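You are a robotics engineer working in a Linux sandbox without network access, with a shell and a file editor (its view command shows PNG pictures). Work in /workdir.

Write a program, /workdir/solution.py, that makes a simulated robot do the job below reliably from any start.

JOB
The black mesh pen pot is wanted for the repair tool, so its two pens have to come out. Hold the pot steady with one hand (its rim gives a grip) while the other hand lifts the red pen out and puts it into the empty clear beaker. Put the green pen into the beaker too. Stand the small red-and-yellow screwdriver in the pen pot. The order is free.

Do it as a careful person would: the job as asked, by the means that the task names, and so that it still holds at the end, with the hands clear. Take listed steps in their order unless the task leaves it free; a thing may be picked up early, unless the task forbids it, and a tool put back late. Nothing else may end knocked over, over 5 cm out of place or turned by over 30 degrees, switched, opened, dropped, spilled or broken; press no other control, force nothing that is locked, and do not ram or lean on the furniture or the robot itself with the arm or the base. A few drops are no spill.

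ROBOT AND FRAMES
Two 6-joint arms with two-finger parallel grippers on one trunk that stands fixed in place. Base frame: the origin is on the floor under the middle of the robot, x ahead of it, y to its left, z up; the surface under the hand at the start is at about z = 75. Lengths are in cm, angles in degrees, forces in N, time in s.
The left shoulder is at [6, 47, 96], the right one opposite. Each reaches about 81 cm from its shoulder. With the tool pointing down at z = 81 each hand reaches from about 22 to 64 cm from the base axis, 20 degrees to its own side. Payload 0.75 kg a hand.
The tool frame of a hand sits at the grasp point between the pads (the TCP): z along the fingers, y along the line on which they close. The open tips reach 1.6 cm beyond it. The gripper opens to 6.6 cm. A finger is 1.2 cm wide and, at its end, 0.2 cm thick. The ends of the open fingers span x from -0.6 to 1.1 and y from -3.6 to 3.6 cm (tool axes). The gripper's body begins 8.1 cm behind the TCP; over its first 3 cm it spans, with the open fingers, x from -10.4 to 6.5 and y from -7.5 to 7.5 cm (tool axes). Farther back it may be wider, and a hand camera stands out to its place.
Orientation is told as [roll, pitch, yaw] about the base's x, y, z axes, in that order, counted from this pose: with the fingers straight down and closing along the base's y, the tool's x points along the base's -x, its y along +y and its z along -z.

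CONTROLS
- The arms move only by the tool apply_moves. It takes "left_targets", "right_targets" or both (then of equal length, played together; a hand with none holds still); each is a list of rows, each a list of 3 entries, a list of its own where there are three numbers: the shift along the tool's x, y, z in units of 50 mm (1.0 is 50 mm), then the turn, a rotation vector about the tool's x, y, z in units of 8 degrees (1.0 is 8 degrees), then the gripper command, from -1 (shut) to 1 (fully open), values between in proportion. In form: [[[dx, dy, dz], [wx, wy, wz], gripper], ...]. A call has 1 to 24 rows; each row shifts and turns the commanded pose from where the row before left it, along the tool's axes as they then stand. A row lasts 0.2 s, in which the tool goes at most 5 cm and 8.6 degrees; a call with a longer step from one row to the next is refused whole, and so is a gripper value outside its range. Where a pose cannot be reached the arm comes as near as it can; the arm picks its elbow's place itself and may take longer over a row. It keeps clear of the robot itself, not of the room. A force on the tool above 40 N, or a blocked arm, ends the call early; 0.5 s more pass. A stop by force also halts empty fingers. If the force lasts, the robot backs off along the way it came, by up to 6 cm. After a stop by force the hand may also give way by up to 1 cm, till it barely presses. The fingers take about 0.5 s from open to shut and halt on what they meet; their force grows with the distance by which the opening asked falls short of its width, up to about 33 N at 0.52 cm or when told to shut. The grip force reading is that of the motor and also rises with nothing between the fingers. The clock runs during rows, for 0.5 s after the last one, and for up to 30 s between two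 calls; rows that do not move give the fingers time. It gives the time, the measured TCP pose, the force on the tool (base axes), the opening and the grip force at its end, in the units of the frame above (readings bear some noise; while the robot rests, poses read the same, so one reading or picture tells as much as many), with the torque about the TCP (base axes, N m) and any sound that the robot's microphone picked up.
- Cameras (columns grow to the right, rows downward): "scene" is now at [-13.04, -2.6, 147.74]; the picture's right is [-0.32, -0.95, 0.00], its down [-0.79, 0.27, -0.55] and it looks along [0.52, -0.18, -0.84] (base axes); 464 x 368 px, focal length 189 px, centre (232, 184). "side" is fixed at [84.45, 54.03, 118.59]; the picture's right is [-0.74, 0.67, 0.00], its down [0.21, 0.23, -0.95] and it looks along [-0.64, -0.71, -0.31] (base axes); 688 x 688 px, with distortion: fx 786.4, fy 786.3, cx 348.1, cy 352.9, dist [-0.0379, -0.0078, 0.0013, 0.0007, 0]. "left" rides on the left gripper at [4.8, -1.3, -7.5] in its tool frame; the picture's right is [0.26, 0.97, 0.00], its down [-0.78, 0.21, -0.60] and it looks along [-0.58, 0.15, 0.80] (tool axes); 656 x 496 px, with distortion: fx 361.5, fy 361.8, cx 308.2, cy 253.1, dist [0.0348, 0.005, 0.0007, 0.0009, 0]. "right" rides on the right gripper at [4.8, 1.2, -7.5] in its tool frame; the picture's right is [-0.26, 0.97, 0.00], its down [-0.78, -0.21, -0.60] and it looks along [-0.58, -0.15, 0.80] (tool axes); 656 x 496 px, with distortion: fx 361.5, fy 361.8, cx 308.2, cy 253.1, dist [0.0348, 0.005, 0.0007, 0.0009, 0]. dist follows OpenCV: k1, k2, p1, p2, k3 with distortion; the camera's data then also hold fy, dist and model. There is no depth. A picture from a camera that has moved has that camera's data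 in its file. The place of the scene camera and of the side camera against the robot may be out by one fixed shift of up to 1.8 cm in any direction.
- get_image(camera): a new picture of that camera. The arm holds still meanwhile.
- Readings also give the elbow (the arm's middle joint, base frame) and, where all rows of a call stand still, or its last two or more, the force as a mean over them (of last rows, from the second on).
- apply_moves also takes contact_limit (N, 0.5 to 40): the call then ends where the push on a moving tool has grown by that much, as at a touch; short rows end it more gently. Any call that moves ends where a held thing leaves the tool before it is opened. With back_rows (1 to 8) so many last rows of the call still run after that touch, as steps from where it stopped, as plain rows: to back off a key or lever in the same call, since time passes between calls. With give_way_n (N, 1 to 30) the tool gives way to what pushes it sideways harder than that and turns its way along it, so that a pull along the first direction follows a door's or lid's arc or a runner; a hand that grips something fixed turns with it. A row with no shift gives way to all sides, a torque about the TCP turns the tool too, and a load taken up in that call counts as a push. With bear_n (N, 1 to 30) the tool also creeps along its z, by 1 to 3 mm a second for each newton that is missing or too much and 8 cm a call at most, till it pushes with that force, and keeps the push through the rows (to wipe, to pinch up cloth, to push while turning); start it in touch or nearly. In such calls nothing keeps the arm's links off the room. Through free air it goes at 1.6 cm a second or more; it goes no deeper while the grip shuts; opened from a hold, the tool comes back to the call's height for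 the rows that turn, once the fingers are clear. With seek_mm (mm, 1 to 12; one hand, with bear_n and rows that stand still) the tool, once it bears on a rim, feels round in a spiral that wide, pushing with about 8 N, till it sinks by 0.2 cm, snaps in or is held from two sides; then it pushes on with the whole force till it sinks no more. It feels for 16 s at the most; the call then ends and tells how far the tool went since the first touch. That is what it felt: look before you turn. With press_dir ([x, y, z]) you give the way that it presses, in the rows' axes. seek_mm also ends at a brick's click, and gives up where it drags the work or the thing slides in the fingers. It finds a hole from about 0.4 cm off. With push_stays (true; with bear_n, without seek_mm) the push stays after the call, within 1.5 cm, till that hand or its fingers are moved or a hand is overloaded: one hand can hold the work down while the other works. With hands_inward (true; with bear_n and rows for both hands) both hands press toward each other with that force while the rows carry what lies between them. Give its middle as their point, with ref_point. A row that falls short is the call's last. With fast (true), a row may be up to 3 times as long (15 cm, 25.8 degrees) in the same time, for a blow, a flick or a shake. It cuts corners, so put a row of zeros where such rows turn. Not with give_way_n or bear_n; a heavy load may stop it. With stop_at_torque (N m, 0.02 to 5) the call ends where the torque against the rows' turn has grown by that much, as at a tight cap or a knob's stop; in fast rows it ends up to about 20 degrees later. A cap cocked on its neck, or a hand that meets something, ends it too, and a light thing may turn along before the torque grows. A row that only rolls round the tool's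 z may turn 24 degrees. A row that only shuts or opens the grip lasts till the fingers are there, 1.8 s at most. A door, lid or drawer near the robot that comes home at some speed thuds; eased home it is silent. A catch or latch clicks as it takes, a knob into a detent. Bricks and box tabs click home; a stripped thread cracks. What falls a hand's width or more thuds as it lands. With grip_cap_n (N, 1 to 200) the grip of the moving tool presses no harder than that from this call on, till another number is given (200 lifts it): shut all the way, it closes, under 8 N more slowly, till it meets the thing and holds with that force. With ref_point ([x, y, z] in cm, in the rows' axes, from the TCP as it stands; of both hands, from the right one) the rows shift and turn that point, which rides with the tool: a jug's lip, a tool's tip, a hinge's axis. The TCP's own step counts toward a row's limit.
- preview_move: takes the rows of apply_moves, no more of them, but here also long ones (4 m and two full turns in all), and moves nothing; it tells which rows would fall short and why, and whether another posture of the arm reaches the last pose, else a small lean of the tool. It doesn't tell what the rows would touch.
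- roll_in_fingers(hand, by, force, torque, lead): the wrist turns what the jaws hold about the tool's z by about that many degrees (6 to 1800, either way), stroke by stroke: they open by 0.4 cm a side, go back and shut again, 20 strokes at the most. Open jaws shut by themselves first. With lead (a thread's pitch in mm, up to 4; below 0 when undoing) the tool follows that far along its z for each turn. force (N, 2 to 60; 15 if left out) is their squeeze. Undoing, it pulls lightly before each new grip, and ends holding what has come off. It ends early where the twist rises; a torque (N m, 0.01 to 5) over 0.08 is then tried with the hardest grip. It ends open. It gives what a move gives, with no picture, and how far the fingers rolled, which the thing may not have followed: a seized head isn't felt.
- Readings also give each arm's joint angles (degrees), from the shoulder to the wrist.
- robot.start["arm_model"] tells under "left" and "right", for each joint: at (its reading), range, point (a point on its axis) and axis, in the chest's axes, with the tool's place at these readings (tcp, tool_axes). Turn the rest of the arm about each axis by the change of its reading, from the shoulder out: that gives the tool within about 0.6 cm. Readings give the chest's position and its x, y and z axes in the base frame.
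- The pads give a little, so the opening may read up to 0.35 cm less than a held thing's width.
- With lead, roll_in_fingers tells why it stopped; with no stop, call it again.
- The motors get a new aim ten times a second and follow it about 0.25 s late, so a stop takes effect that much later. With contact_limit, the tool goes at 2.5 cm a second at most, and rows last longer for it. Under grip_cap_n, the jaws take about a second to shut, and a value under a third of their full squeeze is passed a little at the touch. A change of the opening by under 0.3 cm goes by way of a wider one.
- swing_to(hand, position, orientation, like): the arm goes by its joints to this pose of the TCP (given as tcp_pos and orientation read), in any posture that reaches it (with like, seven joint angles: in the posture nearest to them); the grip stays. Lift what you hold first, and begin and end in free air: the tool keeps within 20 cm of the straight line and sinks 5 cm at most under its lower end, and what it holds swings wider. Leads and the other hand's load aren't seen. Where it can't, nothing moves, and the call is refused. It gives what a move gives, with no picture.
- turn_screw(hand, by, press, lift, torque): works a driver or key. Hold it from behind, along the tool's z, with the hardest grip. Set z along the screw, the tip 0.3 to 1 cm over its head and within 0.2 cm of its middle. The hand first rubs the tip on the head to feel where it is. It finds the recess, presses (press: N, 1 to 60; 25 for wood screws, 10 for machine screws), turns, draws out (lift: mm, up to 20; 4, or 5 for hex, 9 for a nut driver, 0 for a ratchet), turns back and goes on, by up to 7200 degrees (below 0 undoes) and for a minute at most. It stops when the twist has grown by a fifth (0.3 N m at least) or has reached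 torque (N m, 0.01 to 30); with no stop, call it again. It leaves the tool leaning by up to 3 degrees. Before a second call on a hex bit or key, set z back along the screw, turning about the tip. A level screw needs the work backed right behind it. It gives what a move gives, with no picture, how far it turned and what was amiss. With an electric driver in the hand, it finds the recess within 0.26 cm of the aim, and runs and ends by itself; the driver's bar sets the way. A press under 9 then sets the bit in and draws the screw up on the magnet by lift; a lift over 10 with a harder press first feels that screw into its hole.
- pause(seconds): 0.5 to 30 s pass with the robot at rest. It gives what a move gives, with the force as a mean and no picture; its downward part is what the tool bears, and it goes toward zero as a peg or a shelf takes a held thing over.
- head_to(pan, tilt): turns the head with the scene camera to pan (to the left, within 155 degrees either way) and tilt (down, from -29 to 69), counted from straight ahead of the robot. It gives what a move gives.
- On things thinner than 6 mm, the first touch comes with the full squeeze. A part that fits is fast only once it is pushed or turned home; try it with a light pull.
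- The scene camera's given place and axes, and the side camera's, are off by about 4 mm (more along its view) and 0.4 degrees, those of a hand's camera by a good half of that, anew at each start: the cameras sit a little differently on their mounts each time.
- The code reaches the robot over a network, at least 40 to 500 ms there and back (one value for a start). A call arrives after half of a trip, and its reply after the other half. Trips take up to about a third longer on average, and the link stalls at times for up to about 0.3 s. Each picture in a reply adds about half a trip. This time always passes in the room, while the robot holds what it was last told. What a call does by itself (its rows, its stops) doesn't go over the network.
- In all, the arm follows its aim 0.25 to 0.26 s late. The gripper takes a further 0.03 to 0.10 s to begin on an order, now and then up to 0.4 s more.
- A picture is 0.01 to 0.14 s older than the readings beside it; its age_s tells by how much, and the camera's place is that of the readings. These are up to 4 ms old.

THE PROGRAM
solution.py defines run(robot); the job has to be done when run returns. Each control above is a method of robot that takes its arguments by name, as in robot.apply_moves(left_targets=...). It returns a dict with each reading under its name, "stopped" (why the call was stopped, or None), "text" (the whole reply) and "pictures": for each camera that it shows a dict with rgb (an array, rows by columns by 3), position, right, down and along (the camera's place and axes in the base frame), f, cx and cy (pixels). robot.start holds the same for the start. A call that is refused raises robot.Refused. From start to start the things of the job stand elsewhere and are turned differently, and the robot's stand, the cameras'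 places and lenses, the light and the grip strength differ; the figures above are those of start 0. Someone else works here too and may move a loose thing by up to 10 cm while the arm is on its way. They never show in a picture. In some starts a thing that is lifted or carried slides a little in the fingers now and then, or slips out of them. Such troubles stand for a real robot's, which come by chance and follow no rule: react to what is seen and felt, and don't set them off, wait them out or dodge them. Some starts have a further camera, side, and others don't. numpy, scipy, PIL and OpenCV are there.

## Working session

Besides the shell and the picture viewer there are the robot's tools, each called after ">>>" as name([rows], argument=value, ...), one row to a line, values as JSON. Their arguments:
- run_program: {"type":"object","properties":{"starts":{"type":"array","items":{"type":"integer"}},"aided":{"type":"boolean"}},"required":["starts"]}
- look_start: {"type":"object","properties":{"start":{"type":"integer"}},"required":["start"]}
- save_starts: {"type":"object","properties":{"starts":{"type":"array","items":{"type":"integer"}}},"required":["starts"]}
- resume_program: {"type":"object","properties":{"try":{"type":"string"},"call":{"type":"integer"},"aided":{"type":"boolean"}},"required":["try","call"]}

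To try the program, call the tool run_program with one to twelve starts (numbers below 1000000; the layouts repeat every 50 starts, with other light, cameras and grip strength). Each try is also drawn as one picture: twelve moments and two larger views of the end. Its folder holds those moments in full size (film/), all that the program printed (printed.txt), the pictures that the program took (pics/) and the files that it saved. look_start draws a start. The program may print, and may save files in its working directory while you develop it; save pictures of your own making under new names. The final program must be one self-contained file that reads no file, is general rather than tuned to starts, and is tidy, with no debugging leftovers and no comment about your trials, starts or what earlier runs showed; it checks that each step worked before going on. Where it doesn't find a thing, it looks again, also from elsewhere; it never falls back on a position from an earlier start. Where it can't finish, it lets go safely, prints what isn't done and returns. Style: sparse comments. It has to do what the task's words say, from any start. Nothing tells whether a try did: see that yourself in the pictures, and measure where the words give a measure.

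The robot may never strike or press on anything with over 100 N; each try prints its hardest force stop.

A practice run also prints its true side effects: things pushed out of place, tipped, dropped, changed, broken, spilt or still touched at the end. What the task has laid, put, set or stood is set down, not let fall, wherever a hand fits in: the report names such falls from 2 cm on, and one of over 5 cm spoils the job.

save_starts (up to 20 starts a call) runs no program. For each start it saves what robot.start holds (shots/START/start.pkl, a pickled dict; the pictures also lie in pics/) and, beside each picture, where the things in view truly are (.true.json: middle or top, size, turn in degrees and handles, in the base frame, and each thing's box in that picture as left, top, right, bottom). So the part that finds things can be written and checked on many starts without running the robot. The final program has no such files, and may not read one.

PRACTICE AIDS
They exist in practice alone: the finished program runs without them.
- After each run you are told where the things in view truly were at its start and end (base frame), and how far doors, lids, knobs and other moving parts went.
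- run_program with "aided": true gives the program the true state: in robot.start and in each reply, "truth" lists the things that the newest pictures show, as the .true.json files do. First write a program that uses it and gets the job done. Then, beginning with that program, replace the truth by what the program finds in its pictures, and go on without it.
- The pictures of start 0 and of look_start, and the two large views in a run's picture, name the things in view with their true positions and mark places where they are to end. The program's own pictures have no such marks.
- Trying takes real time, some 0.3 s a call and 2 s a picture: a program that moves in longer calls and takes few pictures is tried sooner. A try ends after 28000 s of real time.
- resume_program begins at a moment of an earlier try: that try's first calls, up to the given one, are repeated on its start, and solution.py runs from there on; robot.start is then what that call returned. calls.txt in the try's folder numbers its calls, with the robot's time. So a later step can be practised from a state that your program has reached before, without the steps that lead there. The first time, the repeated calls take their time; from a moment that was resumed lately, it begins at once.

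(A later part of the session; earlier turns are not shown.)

>>> run_program(starts=[334,318,323,305,327,346,311,7], aided=true)

```text
start 334: the program ran to its end; ended at 294 s after 105 calls; force stops 0; side effects: pen is still touched; pen red is still touched; pen pot is still touched; picture: runs/064_start334/film.png
truly, at the start (base frame, cm): pen pot middle [27.6, -3.0, 79.9], turned 6.0 degrees; pen middle [28.4, -3.8, 81.4], turned 6.0 degrees; beaker top [25.8, 7.6, 75.4], turned -157.0 degrees; pen middle [28.2, -1.9, 81.4], turned 3.0 degrees; red screwdriver middle [53.1, -7.2, 75.7], turned -151.0 degrees; pen pot top [27.6, -3.0, 75.4], turned 6.0 degrees; lab beaker middle [26.0, 7.7, 79.7], turned -157.0 degrees; thumb stick middle [42.6, 3.0, 78.2], turned to -0.0 degrees (shut 0.0, open 20.0); pair of tweezers middle [43.2, -14.9, 75.5], turned -134.0 degrees; tweezer leg middle [42.8, -16.1, 75.5], turned to -0.0 degrees (shut 0.0, open 4.0); ribbon cable middle [45.4, 0.7, 77.7], turned to 0.1 degrees (shut 0.0, open 50.0); thumb stick middle [48.7, 6.1, 78.3], turned to -0.0 degrees (shut 0.0, open 20.0); worn battery pack middle [41.8, 0.6, 75.3], turned -34.0 degrees; ribbon loop middle [47.1, -0.3, 78.1], turned to -0.0 degrees (shut 0.0, open 50.0); opened gamepad middle [46.6, 3.4, 76.6], turned -90.0 degrees; swivel cap middle [47.9, -10.1, 75.8], turned to -0.0 degrees (shut 0.0, open 360.0)
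truly, at the end (base frame, cm): pen pot middle [27.9, -2.1, 79.9], turned 9.0 degrees; pen middle [31.2, -2.0, 93.4], turned 4.0 degrees; beaker top [25.8, 7.6, 75.4], turned -157.0 degrees; pen middle [31.0, -0.8, 93.4], turned -2.0 degrees; red screwdriver middle [53.1, -7.2, 75.7], turned -151.0 degrees; pen pot top [27.9, -2.0, 75.4], turned 9.0 degrees; lab beaker middle [26.0, 7.7, 79.7], turned -157.0 degrees; thumb stick middle [42.6, 3.0, 78.2], turned to -0.0 degrees (shut 0.0, open 20.0); worn battery pack middle [41.8, 0.6, 75.3], turned -34.0 degrees; ribbon cable middle [45.4, 0.7, 77.7], turned to 0.1 degrees (shut 0.0, open 50.0); ribbon loop middle [47.1, -0.3, 78.1], turned to -0.0 degrees (shut 0.0, open 50.0); pair of tweezers middle [43.2, -14.9, 75.5], turned -134.0 degrees; opened gamepad middle [46.6, 3.4, 76.6], turned -90.0 degrees; tweezer leg middle [42.8, -16.1, 75.5], turned to -0.0 degrees (shut 0.0, open 4.0); flex contact pad middle [49.6, -2.6, 78.3], turned to 1.5 degrees (shut 0.0, open 50.0); thumb stick middle [48.7, 6.1, 78.3], turned to -0.0 degrees (shut 0.0, open 20.0)
truly, parts that move: thumb stick turns from 0 (shut) to 20 (open) degrees: -0 at the start, -0 to -0 on the way, -0 at the end; tweezer leg turns from 0 (shut) to 4 (open) degrees: -0 at the start, -0 to -0 on the way, -0 at the end; ribbon cable turns from 0 (shut) to 50 (open) degrees: 0.1 at the start, 0.1 to 0.1 on the way, 0.1 at the end; thumb stick turns from 0 (shut) to 20 (open) degrees: -0 at the start, -0 to -0 on the way, -0 at the end; ribbon loop turns from 0 (shut) to 50 (open) degrees: -0 at the start, -0 to -0 on the way, -0 at the end; swivel cap turns from 0 (shut) to 360 (open) degrees: -0 at the start, -0 to -0 on the way, -0 at the end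; flex tail turns from 0 (shut) to 50 (open) degrees: -0 at the start, -0 to -0 on the way, -0 at the end; flex contact pad turns from 0 (shut) to 50 (open) degrees: 1.5 at the start, 1.5 to 1.5 on the way, 1.5 at the end
45 g c6.0 s12.2 pv26 e [-0.11 -0.08 -0.01] [ 0.08  0.08 -0.05] [-0.73 -0.35  0.26] g 0.79
47 near [251, 259]
65 Setback: the red pen came along with the green pen.
101 g c6.2 s12.1 pv21 e [-0.15 -0.18 -0.01] [ 0.14  0.18 -0.02] [-0.75 -0.08  0.16] g 0.79
103 near [277, 276]

start 318: the program ran to its end; ended at 143 s after 55 calls; force stops 0; side effects: pen red is still touched; pen pot is still touched; picture: runs/064_start318/film.png
truly, at the start (base frame, cm): pen pot middle [27.0, -9.0, 79.9], turned -170.0 degrees; pen middle [26.1, -8.3, 81.4], turned -169.0 degrees; beaker top [32.6, 19.0, 75.4], turned 176.0 degrees; pen middle [26.5, -10.1, 81.4], turned -173.0 degrees; red screwdriver middle [53.1, -7.2, 75.7], turned -151.0 degrees; lab beaker middle [32.8, 19.0, 79.7], turned 176.0 degrees; thumb stick middle [42.6, 3.0, 78.2], turned to -0.0 degrees (shut 0.0, open 20.0); ribbon cable middle [45.4, 0.7, 77.7], turned to 0.1 degrees (shut 0.0, open 50.0); worn battery pack middle [41.8, 0.6, 75.3], turned -34.0 degrees; ribbon loop middle [47.1, -0.3, 78.1], turned to -0.0 degrees (shut 0.0, open 50.0); thumb stick middle [48.7, 6.1, 78.3], turned to -0.0 degrees (shut 0.0, open 20.0); opened gamepad middle [46.6, 3.3, 76.6], turned -90.0 degrees; pair of tweezers middle [43.2, -14.9, 75.5], turned -134.0 degrees; tweezer leg middle [42.8, -16.1, 75.5], turned to -0.0 degrees (shut 0.0, open 4.0); flex contact pad middle [49.6, -2.7, 78.3], turned to 1.5 degrees (shut 0.0, open 50.0); flex tail middle [52.3,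 2.6, 78.4], turned to -0.0 degrees (shut 0.0, open 50.0)
truly, at the end (base frame, cm): pen pot middle [27.0, -8.9, 79.9], turned -170.0 degrees; pen middle [23.5, -8.5, 93.4], turned -167.0 degrees; beaker top [32.6, 19.0, 75.4], turned 176.0 degrees; pen middle [26.4, -9.2, 81.3], turned -174.0 degrees; red screwdriver middle [53.1, -7.2, 75.7], turned -151.0 degrees; worn battery pack middle [41.8, 0.6, 75.3], turned -34.0 degrees; thumb stick middle [42.6, 3.0, 78.2], turned to -0.0 degrees (shut 0.0, open 20.0); pair of tweezers middle [43.2, -14.9, 75.5], turned -134.0 degrees; ribbon cable middle [45.4, 0.7, 77.7], turned to 0.1 degrees (shut 0.0, open 50.0); tweezer leg middle [42.8, -16.1, 75.5], turned to -0.0 degrees (shut 0.0, open 4.0); ribbon loop middle [47.1, -0.3, 78.1], turned to -0.0 degrees (shut 0.0, open 50.0); swivel cap middle [47.9, -10.1, 75.8], turned to -0.0 degrees (shut 0.0, open 360.0); flex contact pad middle [49.6, -2.7, 78.3], turned to 1.5 degrees (shut 0.0, open 50.0); opened gamepad middle [46.6, 3.3, 76.6], turned -90.0 degrees; inner frame middle [49.3, -14.3, 75.7], turned -123.0 degrees; key board middle [50.6, 0.9, 77.2], turned -90.0 degrees
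truly, parts that move: thumb stick turns from 0 (shut) to 20 (open) degrees: -0 at the start, -0 to -0 on the way, -0 at the end; ribbon cable turns from 0 (shut) to 50 (open) degrees: 0.1 at the start, 0.1 to 0.1 on the way, 0.1 at the end; ribbon loop turns from 0 (shut) to 50 (open) degrees: -0 at the start, -0 to -0 on the way, -0 at the end; thumb stick turns from 0 (shut) to 20 (open) degrees: -0 at the start, -0 to -0 on the way, -0 at the end; tweezer leg turns from 0 (shut) to 4 (open) degrees: -0 at the start, -0 to -0 on the way, -0 at the end; flex contact pad turns from 0 (shut) to 50 (open) degrees: 1.5 at the start, 1.5 to 1.5 on the way, 1.5 at the end; flex tail turns from 0 (shut) to 50 (open) degrees: -0 at the start, -0 to -0 on the way, -0 at the end; flex cable turns from 0 (shut) to 50 (open) degrees: -0 at the start, -0 to -0 on the way, -0 at the end
51 r c5.8 s12.1 pv18 e [-0.01  0.05 -0.08] [-0.28  0.15  0.06] [-1.06  0.43  0.27] g 0.79
53 near [226, 3]

start 323: the program ran to its end; ended at 142 s after 56 calls; force stops 0; side effects: pen is still touched; pen pot is still touched; picture: runs/064_start323/film.png
truly, at the start (base frame, cm): pen pot middle [27.3, -13.5, 79.9], turned -12.0 degrees; pen middle [27.8, -14.5, 81.4], turned -12.0 degrees; beaker top [31.9, 23.5, 75.4], turned 28.0 degrees; pen middle [28.2, -12.7, 81.4], turned -15.0 degrees; red screwdriver middle [58.1, -12.2, 75.7], turned -151.0 degrees; pen pot top [27.3, -13.5, 75.4], turned -12.0 degrees; thumb stick middle [47.6, -2.0, 78.2], turned to -0.0 degrees (shut 0.0, open 20.0); lab beaker middle [31.7, 23.4, 79.7], turned 28.0 degrees; ribbon cable middle [50.4, -4.3, 77.7], turned to 0.1 degrees (shut 0.0, open 50.0); thumb stick middle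 [53.7, 1.1, 78.3], turned to -0.0 degrees (shut 0.0, open 20.0); worn battery pack middle [46.8, -4.4, 75.3], turned -34.0 degrees; opened gamepad middle [51.6, -1.6, 76.6], turned -90.0 degrees; ribbon loop middle [52.1, -5.3, 78.1], turned to -0.0 degrees (shut 0.0, open 50.0); flex tail middle [57.3, -2.4, 78.4], turned to -0.0 degrees (shut 0.0, open 50.0); flex contact pad middle [54.6, -7.6, 78.3], turned to 1.5 degrees (shut 0.0, open 50.0); key board middle [55.6, -4.1, 77.2], turned -90.0 degrees
truly, at the end (base frame, cm): pen pot middle [27.3, -13.1, 79.9], turned -10.0 degrees; pen middle [27.7, -13.7, 81.3], turned -12.0 degrees; beaker top [31.9, 23.5, 75.4], turned 28.0 degrees; pen middle [31.0, -13.0, 93.0], turned -20.0 degrees; red screwdriver middle [58.1, -12.2, 75.7], turned -151.0 degrees; pen pot top [27.3, -13.1, 75.4], turned -10.0 degrees; thumb stick middle [47.6, -2.0, 78.2], turned to -0.0 degrees (shut 0.0, open 20.0); pair of tweezers middle [48.2, -19.9, 75.5], turned -134.0 degrees; worn battery pack middle [46.8, -4.4, 75.3], turned -34.0 degrees; tweezer leg middle [47.8, -21.1, 75.5], turned to -0.0 degrees (shut 0.0, open 4.0); ribbon cable middle [50.4, -4.3, 77.7], turned to 0.1 degrees (shut 0.0, open 50.0); ribbon loop middle [52.1, -5.3, 78.1], turned to -0.0 degrees (shut 0.0, open 50.0); flex contact pad middle [54.6, -7.6, 78.3], turned to 1.5 degrees (shut 0.0, open 50.0); swivel cap middle [52.9, -15.1, 75.8], turned to -0.0 degrees (shut 0.0, open 360.0); opened gamepad middle [51.6, -1.6, 76.6], turned -90.0 degrees; inner frame middle [54.3, -19.3, 75.7], turned -123.0 degrees
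truly, parts that move: thumb stick turns from 0 (shut) to 20 (open) degrees: -0 at the start, -0 to -0 on the way, -0 at the end; ribbon cable turns from 0 (shut) to 50 (open) degrees: 0.1 at the start, 0.1 to 0.1 on the way, 0.1 at the end; thumb stick turns from 0 (shut) to 20 (open) degrees: -0 at the start, -0 to -0 on the way, -0 at the end; ribbon loop turns from 0 (shut) to 50 (open) degrees: -0 at the start, -0 to -0 on the way, -0 at the end; flex tail turns from 0 (shut) to 50 (open) degrees: -0 at the start, -0 to -0 on the way, -0 at the end; flex contact pad turns from 0 (shut) to 50 (open) degrees: 1.5 at the start, 1.5 to 1.5 on the way, 1.5 at the end; tweezer leg turns from 0 (shut) to 4 (open) degrees: -0 at the start, -0 to -0 on the way, -0 at the end; swivel cap turns from 0 (shut) to 360 (open) degrees: -0 at the start, -0 to -0 on the way, -0 at the end
52 g c9.1 s12.1 pv-63 e [0.14 0.29 0.09] [-0.08 -0.2  -0.13] [0.32 0.04 0.58] g 0.76
54 near [16, 13]

start 305: the program ran to its end; ended at 141 s after 51 calls; force stops 0; side effects: pen red is still touched; pen pot is still touched; picture: runs/064_start305/film.png
truly, at the start (base frame, cm): pen pot middle [29.5, -9.6, 79.9], turned 17.0 degrees; pen middle [30.5, -10.2, 81.4], turned 17.0 degrees; beaker top [37.6, 17.2, 75.4], turned 92.0 degrees; pen middle [29.9, -8.5, 81.4], turned 14.0 degrees; red screwdriver middle [58.1, -12.2, 75.7], turned -151.0 degrees; pen pot top [29.5, -9.6, 75.4], turned 17.0 degrees; lab beaker middle [37.6, 17.0, 79.7], turned 92.0 degrees; thumb stick middle [47.6, -2.0, 78.2], turned to -0.0 degrees (shut 0.0, open 20.0); pair of tweezers middle [48.2, -19.9, 75.5], turned -134.0 degrees; tweezer leg middle [47.8, -21.1, 75.5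], turned to -0.0 degrees (shut 0.0, open 4.0); thumb stick middle [53.7, 1.1, 78.3], turned to -0.0 degrees (shut 0.0, open 20.0); ribbon cable middle [50.4, -4.3, 77.7], turned to 0.1 degrees (shut 0.0, open 50.0); opened gamepad middle [51.6, -1.6, 76.6], turned -90.0 degrees; worn battery pack middle [46.8, -4.4, 75.3], turned -34.0 degrees; ribbon loop middle [52.1, -5.3, 78.1], turned to -0.0 degrees (shut 0.0, open 50.0); swivel cap middle [52.9, -15.1, 75.8], turned to -0.0 degrees (shut 0.0, open 360.0)
truly, at the end (base frame, cm): pen pot middle [29.7, -10.1, 79.9], turned 12.0 degrees; pen middle [32.8, -10.4, 93.3], turned 17.0 degrees; beaker top [37.6, 17.2, 75.4], turned 92.0 degrees; pen middle [30.2, -9.3, 81.4], turned 13.0 degrees; red screwdriver middle [58.1, -12.2, 75.7], turned -151.0 degrees; pen pot top [29.7, -10.1, 75.4], turned 12.0 degrees; worn battery pack middle [46.8, -4.4, 75.3], turned -34.0 degrees; pair of tweezers middle [48.2, -19.9, 75.5], turned -134.0 degrees; thumb stick middle [47.6, -2.0, 78.2], turned to -0.0 degrees (shut 0.0, open 20.0); tweezer leg middle [47.8, -21.1, 75.5], turned to -0.0 degrees (shut 0.0, open 4.0); ribbon cable middle [50.4, -4.3, 77.7], turned to 0.1 degrees (shut 0.0, open 50.0); ribbon loop middle [52.1, -5.3, 78.1], turned to -0.0 degrees (shut 0.0, open 50.0); swivel cap middle [52.9, -15.1, 75.8], turned to -0.0 degrees (shut 0.0, open 360.0); flex contact pad middle [54.6, -7.6, 78.3], turned to 1.5 degrees (shut 0.0, open 50.0); opened gamepad middle [51.6, -1.6, 76.6], turned -90.0 degrees; thumb stick middle [53.7, 1.1, 78.3], turned to -0.0 degrees (shut 0.0, open 20.0)
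truly, parts that move: thumb stick turns from 0 (shut) to 20 (open) degrees: -0 at the start, -0 to -0 on the way, -0 at the end; tweezer leg turns from 0 (shut) to 4 (open) degrees: -0 at the start, -0 to -0 on the way, -0 at the end; thumb stick turns from 0 (shut) to 20 (open) degrees: -0 at the start, -0 to -0 on the way, -0 at the end; ribbon cable turns from 0 (shut) to 50 (open) degrees: 0.1 at the start, 0.1 to 0.1 on the way, 0.1 at the end; ribbon loop turns from 0 (shut) to 50 (open) degrees: -0 at the start, -0 to -0 on the way, -0 at the end; swivel cap turns from 0 (shut) to 360 (open) degrees: -0 at the start, -0 to -0 on the way, -0 at the end; flex tail turns from 0 (shut) to 50 (open) degrees: -0 at the start, -0 to -0 on the way, -0 at the end; flex contact pad turns from 0 (shut) to 50 (open) degrees: 1.5 at the start, 1.5 to 1.5 on the way, 1.5 at the end
47 r c6.5 s11.6 pv22 e [ 0.07 -0.19 -0.06] [-0.14 -0.06  0.07] [-0.72 -0.    0.22] g 0.8
49 near [244, 25]

start 327: the program ran to its end; ended at 125 s after 52 calls; force stops 0; side effects: pen red is still touched; pen pot is still touched; picture: runs/064_start327/film.png
truly, at the start (base frame, cm): pen pot middle [31.4, -13.5, 79.9], turned 102.0 degrees; pen middle [32.1, -12.6, 81.4], turned 102.0 degrees; beaker top [31.2, 17.2, 75.4], turned -23.0 degrees; pen middle [30.3, -13.0, 81.4], turned 99.0 degrees; red screwdriver middle [53.1, -17.2, 75.7], turned -151.0 degrees; pen pot top [31.4, -13.5, 75.4], turned 102.0 degrees; lab beaker middle [31.0, 17.3, 79.7], turned -23.0 degrees; thumb stick middle [42.6, -7.0, 78.2], turned to -0.0 degrees (shut 0.0, open 20.0); thumb stick middle [48.7, -3.9, 78.3], turned to -0.0 degrees (shut 0.0, open 20.0); opened gamepad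 middle [46.6, -6.6, 76.6], turned -90.0 degrees; ribbon cable middle [45.4, -9.3, 77.7], turned to 0.1 degrees (shut 0.0, open 50.0); ribbon loop middle [47.1, -10.3, 78.1], turned to -0.0 degrees (shut 0.0, open 50.0); worn battery pack middle [41.8, -9.4, 75.3], turned -34.0 degrees; flex tail middle [52.3, -7.4, 78.4], turned to -0.0 degrees (shut 0.0, open 50.0); key board middle [50.6, -9.1, 77.2], turned -90.0 degrees; flex contact pad middle [49.6, -12.6, 78.3], turned to 1.5 degrees (shut 0.0, open 50.0)
truly, at the end (base frame, cm): pen pot middle [31.1, -13.4, 79.9], turned 104.0 degrees; pen middle [31.0, -9.0, 92.7], turned 111.0 degrees; beaker top [31.2, 17.2, 75.4], turned -23.0 degrees; pen middle [30.6, -12.8, 81.3], turned 93.0 degrees; red screwdriver middle [53.1, -17.2, 75.7], turned -151.0 degrees; pen pot top [31.1, -13.4, 75.4], turned 104.0 degrees; worn battery pack middle [41.8, -9.4, 75.3], turned -34.0 degrees; thumb stick middle [42.6, -7.0, 78.2], turned to -0.0 degrees (shut 0.0, open 20.0); pair of tweezers middle [43.2, -24.9, 75.5], turned -134.0 degrees; tweezer leg middle [42.8, -26.1, 75.5], turned to -0.0 degrees (shut 0.0, open 4.0); ribbon cable middle [45.4, -9.3, 77.7], turned to 0.1 degrees (shut 0.0, open 50.0); ribbon loop middle [47.1, -10.3, 78.1], turned to -0.0 degrees (shut 0.0, open 50.0); swivel cap middle [47.9, -20.1, 75.8], turned to -0.0 degrees (shut 0.0, open 360.0); flex contact pad middle [49.6, -12.6, 78.3], turned to 1.5 degrees (shut 0.0, open 50.0); opened gamepad middle [46.6, -6.6, 76.6], turned -90.0 degrees; inner frame middle [49.3, -24.3, 75.7], turned -123.0 degrees
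truly, parts that move: thumb stick turns from 0 (shut) to 20 (open) degrees: -0 at the start, -0 to -0 on the way, -0 at the end; thumb stick turns from 0 (shut) to 20 (open) degrees: -0 at the start, -0 to -0 on the way, -0 at the end; ribbon cable turns from 0 (shut) to 50 (open) degrees: 0.1 at the start, 0.1 to 0.1 on the way, 0.1 at the end; ribbon loop turns from 0 (shut) to 50 (open) degrees: -0 at the start, -0 to -0 on the way, -0 at the end; flex tail turns from 0 (shut) to 50 (open) degrees: -0 at the start, -0 to -0 on the way, -0 at the end; flex contact pad turns from 0 (shut) to 50 (open) degrees: 1.5 at the start, 1.5 to 1.5 on the way, 1.5 at the end; tweezer leg turns from 0 (shut) to 4 (open) degrees: -0 at the start, -0 to -0 on the way, -0 at the end; swivel cap turns from 0 (shut) to 360 (open) degrees: -0 at the start, -0 to -0 on the way, -0 at the end
48 r c6.4 s12.2 pv20 e [0.04 0.1  0.02] [-0.25  0.    0.09] [-1.02  0.29  0.23] g 0.74
50 near [265, 9]

start 346: the program ran to its end; ended at 112 s after 47 calls; force stops 0; side effects: pen red is still touched; pen pot is still touched; picture: runs/064_start346/film.png
truly, at the start (base frame, cm): pen pot middle [31.8, -5.5, 79.9], turned 159.0 degrees; pen middle [31.4, -4.4, 81.4], turned 159.0 degrees; beaker top [27.6, 24.2, 75.4], turned 133.0 degrees; pen middle [30.8, -6.2, 81.4], turned 156.0 degrees; red screwdriver middle [58.1, -7.2, 75.7], turned -151.0 degrees; pen pot top [31.8, -5.5, 75.4], turned 159.0 degrees; lab beaker middle [27.7, 24.1, 79.7], turned 133.0 degrees; thumb stick middle [47.6, 3.0, 78.2], turned to -0.0 degrees (shut 0.0, open 20.0); pair of tweezers middle [48.2, -14.9, 75.5], turned -134.0 degrees; tweezer leg middle [47.8, -16.1,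 75.5], turned to -0.0 degrees (shut 0.0, open 4.0); thumb stick middle [53.7, 6.1, 78.3], turned to -0.0 degrees (shut 0.0, open 20.0); ribbon cable middle [50.4, 0.7, 77.7], turned to 0.1 degrees (shut 0.0, open 50.0); worn battery pack middle [46.8, 0.6, 75.3], turned -34.0 degrees; opened gamepad middle [51.6, 3.4, 76.6], turned -90.0 degrees; ribbon loop middle [52.1, -0.3, 78.1], turned to -0.0 degrees (shut 0.0, open 50.0); swivel cap middle [52.9, -10.1, 75.8], turned to -0.0 degrees (shut 0.0, open 360.0)
truly, at the end (base frame, cm): pen pot middle [31.7, -5.0, 79.9], turned 156.0 degrees; pen middle [29.0, -2.5, 93.1], turned 159.0 degrees; beaker top [27.6, 24.2, 75.4], turned 133.0 degrees; pen middle [30.9, -5.2, 81.3], turned 154.0 degrees; red screwdriver middle [58.1, -7.2, 75.7], turned -151.0 degrees; pen pot top [31.7, -5.0, 75.4], turned 156.0 degrees; worn battery pack middle [46.8, 0.6, 75.3], turned -34.0 degrees; thumb stick middle [47.6, 3.0, 78.2], turned to -0.0 degrees (shut 0.0, open 20.0); ribbon cable middle [50.4, 0.7, 77.7], turned to 0.1 degrees (shut 0.0, open 50.0); ribbon loop middle [52.1, -0.3, 78.1], turned to -0.0 degrees (shut 0.0, open 50.0); pair of tweezers middle [48.2, -14.9, 75.5], turned -134.0 degrees; tweezer leg middle [47.8, -16.1, 75.5], turned to -0.0 degrees (shut 0.0, open 4.0); opened gamepad middle [51.6, 3.4, 76.6], turned -90.0 degrees; flex contact pad middle [54.6, -2.6, 78.3], turned to 1.5 degrees (shut 0.0, open 50.0); swivel cap middle [52.9, -10.1, 75.8], turned to -0.0 degrees (shut 0.0, open 360.0); thumb stick middle [53.7, 6.1, 78.3], turned to -0.0 degrees (shut 0.0, open 20.0)
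truly, parts that move: thumb stick turns from 0 (shut) to 20 (open) degrees: -0 at the start, -0 to -0 on the way, -0 at the end; tweezer leg turns from 0 (shut) to 4 (open) degrees: -0 at the start, -0 to -0 on the way, -0 at the end; thumb stick turns from 0 (shut) to 20 (open) degrees: -0 at the start, -0 to -0 on the way, -0 at the end; ribbon cable turns from 0 (shut) to 50 (open) degrees: 0.1 at the start, 0.1 to 0.1 on the way, 0.1 at the end; ribbon loop turns from 0 (shut) to 50 (open) degrees: -0 at the start, -0 to -0 on the way, -0 at the end; swivel cap turns from 0 (shut) to 360 (open) degrees: -0 at the start, -0 to -0 on the way, -0 at the end; flex tail turns from 0 (shut) to 50 (open) degrees: -0 at the start, -0 to -0 on the way, -0 at the end; flex contact pad turns from 0 (shut) to 50 (open) degrees: 1.5 at the start, 1.5 to 1.5 on the way, 1.5 at the end
43 r c6.0 s12.1 pv11 e [ 0.31  0.38 -0.47] [-0.5   0.01  0.07] [-0.95  0.87  0.09] g 0.7
45 near [266, 0]

start 311: the program ran to its end; ended at 109 s after 46 calls; force stops 0; side effects: pen is still touched; pen pot is still touched; picture: runs/064_start311/film.png
truly, at the start (base frame, cm): pen pot middle [25.4, 3.3, 79.9], turned 118.0 degrees; pen middle [25.8, 4.3, 81.4], turned 118.0 degrees; beaker top [32.3, 24.1, 75.4], turned 70.0 degrees; pen middle [24.2, 3.4, 81.4], turned 115.0 degrees; red screwdriver middle [53.1, -7.2, 75.7], turned -151.0 degrees; pen pot top [25.4, 3.3, 75.4], turned 118.0 degrees; thumb stick middle [42.6, 3.0, 78.2], turned to -0.0 degrees (shut 0.0, open 20.0); ribbon cable middle [45.4, 0.7, 77.7], turned to 0.1 degrees (shut 0.0, open 50.0); lab beaker middle [32.2, 23.9, 79.7], turned 70.0 degrees; ribbon loop middle [47.1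, -0.3, 78.1], turned to -0.0 degrees (shut 0.0, open 50.0); flex contact pad middle [49.6, -2.7, 78.3], turned to 1.5 degrees (shut 0.0, open 50.0); worn battery pack middle [41.8, 0.6, 75.3], turned -34.0 degrees; pair of tweezers middle [43.2, -14.9, 75.5], turned -134.0 degrees; tweezer leg middle [42.8, -16.1, 75.5], turned to -0.0 degrees (shut 0.0, open 4.0); swivel cap middle [47.9, -10.1, 75.8], turned to -0.0 degrees (shut 0.0, open 360.0); thumb stick middle [48.7, 6.1, 78.3], turned to -0.0 degrees (shut 0.0, open 20.0)
truly, at the end (base frame, cm): pen pot middle [25.6, 3.0, 79.9], turned 113.0 degrees; pen middle [26.2, 4.0, 81.4], turned 111.0 degrees; beaker top [32.3, 24.1, 75.4], turned 70.0 degrees; pen middle [24.1, 5.8, 93.3], turned 99.0 degrees; red screwdriver middle [53.1, -7.2, 75.7], turned -151.0 degrees; pen pot top [25.5, 3.1, 75.4], turned 113.0 degrees; thumb stick middle [42.6, 3.0, 78.2], turned to -0.0 degrees (shut 0.0, open 20.0); worn battery pack middle [41.8, 0.6, 75.3], turned -34.0 degrees; ribbon cable middle [45.4, 0.7, 77.7], turned to 0.1 degrees (shut 0.0, open 50.0); ribbon loop middle [47.1, -0.3, 78.1], turned to -0.0 degrees (shut 0.0, open 50.0); opened gamepad middle [46.6, 3.3, 76.6], turned -90.0 degrees; lab beaker middle [32.2, 23.9, 79.7], turned 70.0 degrees; pair of tweezers middle [43.2, -14.9, 75.5], turned -134.0 degrees; thumb stick middle [48.7, 6.1, 78.3], turned to -0.0 degrees (shut 0.0, open 20.0); tweezer leg middle [42.8, -16.1, 75.5], turned to -0.0 degrees (shut 0.0, open 4.0); flex contact pad middle [49.6, -2.7, 78.3], turned to 1.5 degrees (shut 0.0, open 50.0)
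truly, parts that move: thumb stick turns from 0 (shut) to 20 (open) degrees: -0 at the start, -0 to -0 on the way, -0 at the end; ribbon cable turns from 0 (shut) to 50 (open) degrees: 0.1 at the start, 0.1 to 0.1 on the way, 0.1 at the end; ribbon loop turns from 0 (shut) to 50 (open) degrees: -0 at the start, -0 to -0 on the way, -0 at the end; flex contact pad turns from 0 (shut) to 50 (open) degrees: 1.5 at the start, 1.5 to 1.5 on the way, 1.5 at the end; tweezer leg turns from 0 (shut) to 4 (open) degrees: -0 at the start, -0 to -0 on the way, -0 at the end; swivel cap turns from 0 (shut) to 360 (open) degrees: -0 at the start, -0 to -0 on the way, -0 at the end; thumb stick turns from 0 (shut) to 20 (open) degrees: -0 at the start, -0 to -0 on the way, -0 at the end; iron's power key slides from 0 (shut) to 2 (open) mm: -0 at the start, -0 to -0 on the way, -0 at the end
42 g c3.8 s12.2 pv23 e [ 0.01 -0.17  0.02] [-0.22  0.31  0.14] [-1.1   0.07  0.45] g 0.73
44 near [216, 39]

start 7: the program ran to its end; ended at 129 s after 52 calls; force stops 0; side effects: pen is still touched; pen red is still touched; pen pot is still touched; picture: runs/064_start7/film.png
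truly, at the start (base frame, cm): pen pot middle [28.4, -13.5, 79.9], turned -70.0 degrees; pen middle [27.9, -14.5, 81.4], turned -69.0 degrees; beaker top [23.5, 18.3, 75.4], turned 47.0 degrees; pen middle [29.6, -13.8, 81.4], turned -73.0 degrees; red screwdriver middle [53.1, -12.2, 75.7], turned -151.0 degrees; pen pot top [28.4, -13.5, 75.4], turned -70.0 degrees; thumb stick middle [42.6, -2.0, 78.2], turned to -0.0 degrees (shut 0.0, open 20.0); thumb stick middle [48.7, 1.1, 78.3], turned to -0.0 degrees (shut 0.0, open 20.0); ribbon cable middle [45.4, -4.3, 77.7], turned to 0.1 degrees (shut 0.0, open 50.0); ribbon loop middle [47.1, -5.3, 78.1], turned to -0.0 degrees (shut 0.0, open 50.0); opened gamepad middle [46.6, -1.7, 76.6], turned -90.0 degrees; worn battery pack middle [41.8, -4.4, 75.3], turned -34.0 degrees; flex tail middle [52.3, -2.4, 78.4], turned to -0.0 degrees (shut 0.0, open 50.0); lab beaker middle [23.4, 18.2, 79.7], turned 47.0 degrees; flex contact pad middle [49.6, -7.7, 78.3], turned to 1.5 degrees (shut 0.0, open 50.0); key board middle [50.6, -4.1, 77.2], turned -90.0 degrees
truly, at the end (base frame, cm): pen pot middle [28.8, -13.7, 79.9], turned -65.0 degrees; pen middle [29.7, -18.1, 93.2], turned -66.0 degrees; beaker top [23.5, 18.3, 75.4], turned 47.0 degrees; pen middle [31.0, -17.4, 93.2], turned -78.0 degrees; red screwdriver middle [53.1, -12.2, 75.7], turned -151.0 degrees; pen pot top [28.8, -13.7, 75.4], turned -65.0 degrees; worn battery pack middle [41.8, -4.4, 75.3], turned -34.0 degrees; thumb stick middle [42.6, -2.0, 78.2], turned to -0.0 degrees (shut 0.0, open 20.0); ribbon cable middle [45.4, -4.3, 77.7], turned to 0.1 degrees (shut 0.0, open 50.0); pair of tweezers middle [43.2, -19.9, 75.5], turned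 -134.0 degrees; ribbon loop middle [47.1, -5.3, 78.1], turned to -0.0 degrees (shut 0.0, open 50.0); tweezer leg middle [42.8, -21.1, 75.5], turned to -0.0 degrees (shut 0.0, open 4.0); swivel cap middle [47.9, -15.1, 75.8], turned to -0.0 degrees (shut 0.0, open 360.0); flex contact pad middle [49.6, -7.7, 78.3], turned to 1.5 degrees (shut 0.0, open 50.0); opened gamepad middle [46.6, -1.7, 76.6], turned -90.0 degrees; thumb stick middle [48.7, 1.1, 78.3], turned to -0.0 degrees (shut 0.0, open 20.0)
truly, parts that move: thumb stick turns from 0 (shut) to 20 (open) degrees: -0 at the start, -0 to -0 on the way, -0 at the end; thumb stick turns from 0 (shut) to 20 (open) degrees: -0 at the start, -0 to -0 on the way, -0 at the end; ribbon cable turns from 0 (shut) to 50 (open) degrees: 0.1 at the start, 0.1 to 0.1 on the way, 0.1 at the end; ribbon loop turns from 0 (shut) to 50 (open) degrees: -0 at the start, -0 to -0 on the way, -0 at the end; flex tail turns from 0 (shut) to 50 (open) degrees: -0 at the start, -0 to -0 on the way, -0 at the end; flex contact pad turns from 0 (shut) to 50 (open) degrees: 1.5 at the start, 1.5 to 1.5 on the way, 1.5 at the end; tweezer leg turns from 0 (shut) to 4 (open) degrees: -0 at the start, -0 to -0 on the way, -0 at the end; iron's power key slides from 0 (shut) to 2 (open) mm: -0 at the start, -0 to -0 on the way, -0 at the end
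48 r c6.9 s12.1 pv22 e [-0.11 -0.17 -0.03] [-0.06 -0.05  0.01] [-0.9  -0.23  0.21] g 0.78
50 near [193, 274]
```

```bash
cd /workdir; ls; wc -l src/*.py; cat src/i_job.py
```

```text
dev
pics
runs
shots
solution.py
src
start0
   98 src/a_base.py
  205 src/b_arm.py
  171 src/d_view.py
   85 src/e_vessel.py
  229 src/f_rod.py
  299 src/g_plan.py
  172 src/h_look.py
  308 src/i_job.py
 1567 total
# ---------------------------------------------------------------- the job

EMPTY_GAP = 0.13
# The screwdriver lies among small parts on a loose sheet, which the fingertips keep clear of.
HOVER = 0.29
PATIENCE = 10


class Job(Lookout):
    def __init__(self, robot):
        super().__init__(robot)
        self.arms = [self.left, self.right]
        self.goals = dict(zip(self.rods, (self.beaker, self.beaker, self.pot)))
        self.setbacks = dict.fromkeys(self.rods, 0)
        self.taken = self.held_at = self.doubted = None
        self.hold_is_new = False

    def line_up(self, arm, plan, standoff, look):
        """Stand off from a plan's pose, which follows the shift that look(view) finds."""
        total = np.zeros(3)
        for _ in range(4):
            shift = look(self.snap(arm))
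            plan.p, total = plan.p + shift, total + shift
            if norm(total) > 2.5:
                raise Trouble("the target has moved")
            steady = norm(shift) < 0.3 and norm(plan.p + standoff - arm.p) < 0.6
            arm.glide(plan.p + standoff, rotation(-arm.tilt) @ plan.R)
            arm.way_out = plan.p + plan.entry
            if steady:
                break

    def close_in(self, arm, plan, look, last_look=None):
        self.line_up(arm, plan, plan.entry, look)
        R = rotation(-arm.tilt) @ plan.R
        if arm.opening == LOOK_GAP:
            arm.grip(PEN_GAP)
        arm.settle(plan.p + 3 * unit(plan.entry), R)
        if last_look:
            plan.p = plan.p + last_look(self.snap(arm))
            arm.settle(plan.p + 3 * unit(plan.entry), R)
        arm.creep(plan.p, R)
        if norm(plan.p - arm.p) > (1.6 if arm.load else 0.6):
            raise Trouble(f"something is in the way of the {arm.name} hand")

    def sink_onto(self, arm, plan, look, hover):
        """Bring the fingertips down to the table without pressing on what covers it."""
        arm.tilt = np.zeros(3)
        above = arm.forward(arm.raised(plan.q[1], 1.4))[0] - plan.p
        plan.p = plan.p + hover * UP
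        self.line_up(arm, plan, plan.entry, look)
        arm.opening = TABLE_GAP
        self.line_up(arm, plan, above, look)
        arm.settle(plan.p + above, plan.R)
        # The shoulder moves in jerks; one that carries the hand too low is taken back.
        for again in range(6):
            if again:
                arm.heave(1.7)
            arm.heave(plan.p[2] + 0.65 - arm.p[2])
            plan.p = plan.p + look(self.snap(arm)) * [1, 1, 0]
            height = arm.lower(plan.p, touching=not hover)
            if height > -0.1 or not hover:
                break
        if height > (0.15 if hover else 0.65):
            raise Trouble(f"something is under the {arm.name} hand")

    @staticmethod
    def back_out(arm):
        way, arm.way_out = arm.way_out, None
        if way is not None:
            arm.glide(way, arm.R)

    def hold_pot(self):
        for arm in self.arms:
            self.rest(arm)
        plans, arm = min(((self.holds(arm), arm) for arm in self.arms),
                         key=lambda option: option[0].least())
        plan, planned = plans.first("to hold the pot"), self.pot.foot
        self.inspect(arm, self.pot, near=plan.q[0])
        if norm(self.pot.foot - planned) > 2.5:
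            self.look_into(arm, self.pot, self.contents(self.pot))
            raise Trouble("the pot has moved")
        plan.p = plan.p + self.pot.foot - planned

        def look(view):
            before = self.pot.foot
            if not self.spot_vessel(view, arm, self.pot):
                raise Trouble("the pot's rim is not in sight")
            return self.pot.foot - before

        self.go(arm, plan.q[0], RIM_GAP)
        self.close_in(arm, plan, look)
        self.holder, self.hold_is_new = arm, True
        self.held_at = arm.p, arm.R
        arm.grip(0, force=12)
        if not EMPTY_GAP < arm.gap < 1.2:
            self.release_pot()
            raise Trouble("the fingers missed the pot's rim")

    def release_pot(self):
        if self.holder:
            arm = self.holder
            if self.room(arm, arm.solve(arm.way_out, arm.R), RIM_GAP, close=True) < 0.5:
                self.attempt(self.rest, arm.other)
            if arm.p[2] > self.held_at[0][2] + 0.6:
                self.attempt(arm.creep, *self.held_at)
            self.holder = None
            arm.grip(RIM_GAP)
            self.back_out(arm)

    @staticmethod
    def check_load(arm, view):
        """Make sure that the rod is still held, and see how it sits in the fingers."""
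        rod = arm.load
        if arm.gap < EMPTY_GAP:
            rod.foot, rod.place, arm.load = arm.p + arm.R @ rod.at(6), None, None
            raise Trouble(f"the {rod.name} is not in the fingers")
        x, cover = rod.fit_held(view, rod)
        if cover > 15:
            rod.put(x, arm)

    def pick(self, arm, rod, plan):
        place, was = rod.place, copy(rod)
        neighbours = [other for other in self.rods if other.place is place and other is not rod]

        def look(view):
            point, axis = rod.at(plan.s), rod.axis
            if not self.follow_rod(view, arm, rod):
                raise Trouble(f"the {rod.name} is not where it was")
            if angle_between(rod.axis, axis) > 12 * DEG:
                raise Trouble(f"the {rod.name} has turned")
            turn = rotation(np.cross(axis, rod.axis) * (place is ON_TABLE))
            plan.R = turn @ plan.R
            return rod.at(plan.s) + turn @ (plan.p - point) - plan.p

        self.go(arm, plan.q[0], LOOK_GAP if place is ON_TABLE or plan.pivot < 0 else PEN_GAP)
        if place is ON_TABLE:
            self.sink_onto(arm, plan, look, HOVER * (rod is self.driver and self.setbacks[rod] < 6))
        else:
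            self.close_in(arm, plan, look, look if plan.pivot > 0 else None)
        gap, p, R = arm.opening, arm.p, arm.R
        if place is ON_TABLE:
            arm.grip(0, force=4)
        arm.grip(0)
        if not EMPTY_GAP < arm.gap < 2 * rod.girth + 0.1:
            arm.grip(max(gap, arm.gap + 0.9))
            raise Trouble(f"the fingers missed the {rod.name}")
        self.taken, self.hold_is_new = (p, R, plan.exit), False
        rod.foot, rod.axis = plan.R.T @ (rod.foot - p), plan.R.T @ rod.axis
        rod.foot[1] -= rod.at(plan.s)[1]
        rod.place, arm.load, arm.way_out = arm, rod, p + plan.exit
        if place is ON_TABLE:
            return arm.heave(2.2)
        arm.glide(p + 0.62 * plan.exit, R, step=0.6)
        if self.holder and neighbours:
            view = self.snap(self.holder)
            print("near", [int(r.cover_near(view, arm.p - p)) for r in (was, *neighbours)])
        self.back_out(arm)
        for other in neighbours:
            self.tell_apart(arm, arm.load, other)

    def tell_apart(self, arm, rod, other):
        """See whether the fingers have lifted the rod, its neighbour or both."""
        view = self.snap(arm)
        own, foreign = (which.fit_held(view, rod)[1] for which in (rod, other))
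        if min(own, foreign) > 25 and max(self.setbacks.values()) < PATIENCE / 2:
            self.put_back(arm)
            raise Trouble(f"the {other.name} came along with the {rod.name}")
        if foreign > 2 * max(own, 10):
            held, left = rod.at([0, 1]).ravel(), other.at([0, 1]).ravel()
            rod.put(left, other.place)
            other.put(held, arm)
            arm.load = other

    def put_back(self, arm):
        """Return the held rod to where it was taken from."""
        if arm.load:
            p, R, lift = self.taken
            self.go(arm, arm.solve(p + lift, R))
            arm.creep(p + 0.4 * UP, R)
            if norm(p - arm.p) < 5:
                self.let_go(arm, R, None, 5 * unit(lift))

    @staticmethod
    def let_go(arm, R, place, way_out):
        rod = arm.load
        arm.grip(rod.free_gap)
        rod.foot, rod.axis = arm.p + R @ rod.foot, R @ rod.axis
        rod.place, arm.load, arm.way_out = place, None, arm.p + way_out

    def stand(self, arm):
        rod, vessel = arm.load, self.goals[arm.load]
        if not self.holder:
            self.rest(arm.other)
        self.check_load(arm, self.snap(arm))
        plans, purpose = self.placings(arm, rod, vessel), f"over the {vessel.name}"
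        if self.holder and rod is not self.red:
            worth = 4 if self.contents(self.pot) else 1
            if plans.least() > self.placings(arm, rod, vessel, alone=True).least() + worth:
                return self.release_pot()
        self.check_load(arm, self.inspect(arm, vessel, near=plans.first(purpose).q[0]))
        plan, axis = self.placings(arm, rod, vessel).first(purpose), rod.axis

        def sight_vessel(view, least_shown=20):
            before, wanted = vessel.foot, 0.38 if self.doubted is rod else 0.5
            seen = self.spot_vessel(view, arm, vessel)
            if not seen and vessel.missing(view, arm.tilt, least_shown, wanted):
                self.doubted = rod
                raise Trouble(f"the {vessel.name} is not under the hand")
            return vessel.foot - before

        def look(view):
            before = rod.foot
            self.check_load(arm, view)
            if angle_between(rod.axis, axis) > 8 * DEG:
                raise Trouble(f"the {rod.name} has turned in the fingers")
            # Little of the vessel shows from here, so a second doubt is left to the closer look.
            shift = sight_vessel(view, 45 if self.doubted is rod else 20)
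            return shift - plan.R @ (rod.foot - before)

        self.go(arm, plan.q[0])
        self.close_in(arm, plan, look, sight_vessel)
        self.let_go(arm, plan.R, vessel, plan.exit)
        self.unconfirmed.add(rod)

    def confirm(self, arms, rod):
        self.look_into(self.nearest(arms, rod.foot), rod.place, [rod], least=0.3)
        self.unconfirmed.discard(rod)

    def take(self, arms, rods):
        place = rods[0].place
        if place is not ON_TABLE:
            lost = [rod for rod in self.pens if rod.place is None]
            self.look_into(arms[0], place, self.contents(place) + lost)
        options = [(self.transfers(arm, rod, self.goals[rod], not self.holder), arm, rod)
                   for arm in arms for rod in rods if rod.place is place]
        if not options:
            raise Trouble(f"the {rods[0].name} is not where it was")
        plans, arm, rod = min(options, key=lambda one: one[0].least() + 2 * rods.index(one[2]))
        if not self.holder:
            self.rest(arm.other)
        elif plans.least() > 10 and not self.hold_is_new:
            if min(self.holds(holder).least() for holder in self.arms) < plans.least() + 3:
                return self.release_pot()
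        return self.pick(arm, rod, plans.first(f"to take the {rod.name}"))

    def step(self, todo):
        """Do the next thing that the state of the bench calls for."""
        free = [arm for arm in self.arms if arm is not self.holder]
        for arm in free:
            self.back_out(arm)
        for vessel in self.vessels:
            if vessel.foot is None:
                return self.find_vessel(free, vessel)
        for arm in free:
            if arm.load:
                return self.stand(arm)
        in_pot = [rod for rod in todo if rod in self.pens and rod.place is self.pot]
        if self.holder and not in_pot:
            return self.release_pot()
        for rod in todo:
            if rod.place is self.goals[rod]:
                return self.confirm(free, rod)
        rods = in_pot or todo[:1]
        if rods[0].place is None:
            return self.find_rod(free, rods[0])
        if in_pot and not self.holder and (self.red in in_pot or self.setbacks[in_pot[0]] < 4):
            return self.hold_pot()
        return self.take(free, rods)

    def undone(self):
        return [rod for rod in self.rods
                if rod.place is not self.goals[rod] or rod in self.unconfirmed]

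    def attempt(self, action, *args):
        """Run an action; returns what went wrong, if anything."""
        try:
            action(*args)
        except (Trouble, self.robot.Refused) as trouble:
            print(f"Setback: {trouble}.")
            return trouble
        return None

    def make_room(self):
        if self.holder:
            return self.release_pot()
        for arm in self.arms:
            self.put_back(arm)

    def run(self):
        for arm in self.arms:
            self.attempt(self.tune, arm)
        while todo := [rod for rod in self.undone() if self.setbacks[rod] < PATIENCE]:
            trouble = self.attempt(self.step, todo)
            self.setbacks[todo[0]] += 1 if trouble else 0.1
            if isinstance(trouble, NoRoom):
                self.attempt(self.make_room)
        self.attempt(self.release_pot)
        for action in (self.put_back, self.back_out, self.rest):
            for arm in self.arms:
                self.attempt(action, arm)
        for rod in self.undone():
            print(f"Not done: the {rod.name} is not in the {self.goals[rod].name}.")
        if not self.undone():
            print("Done: both pens are in the beaker and the screwdriver stands in the pen pot.")


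def run(robot):
    Job(robot).run()
```

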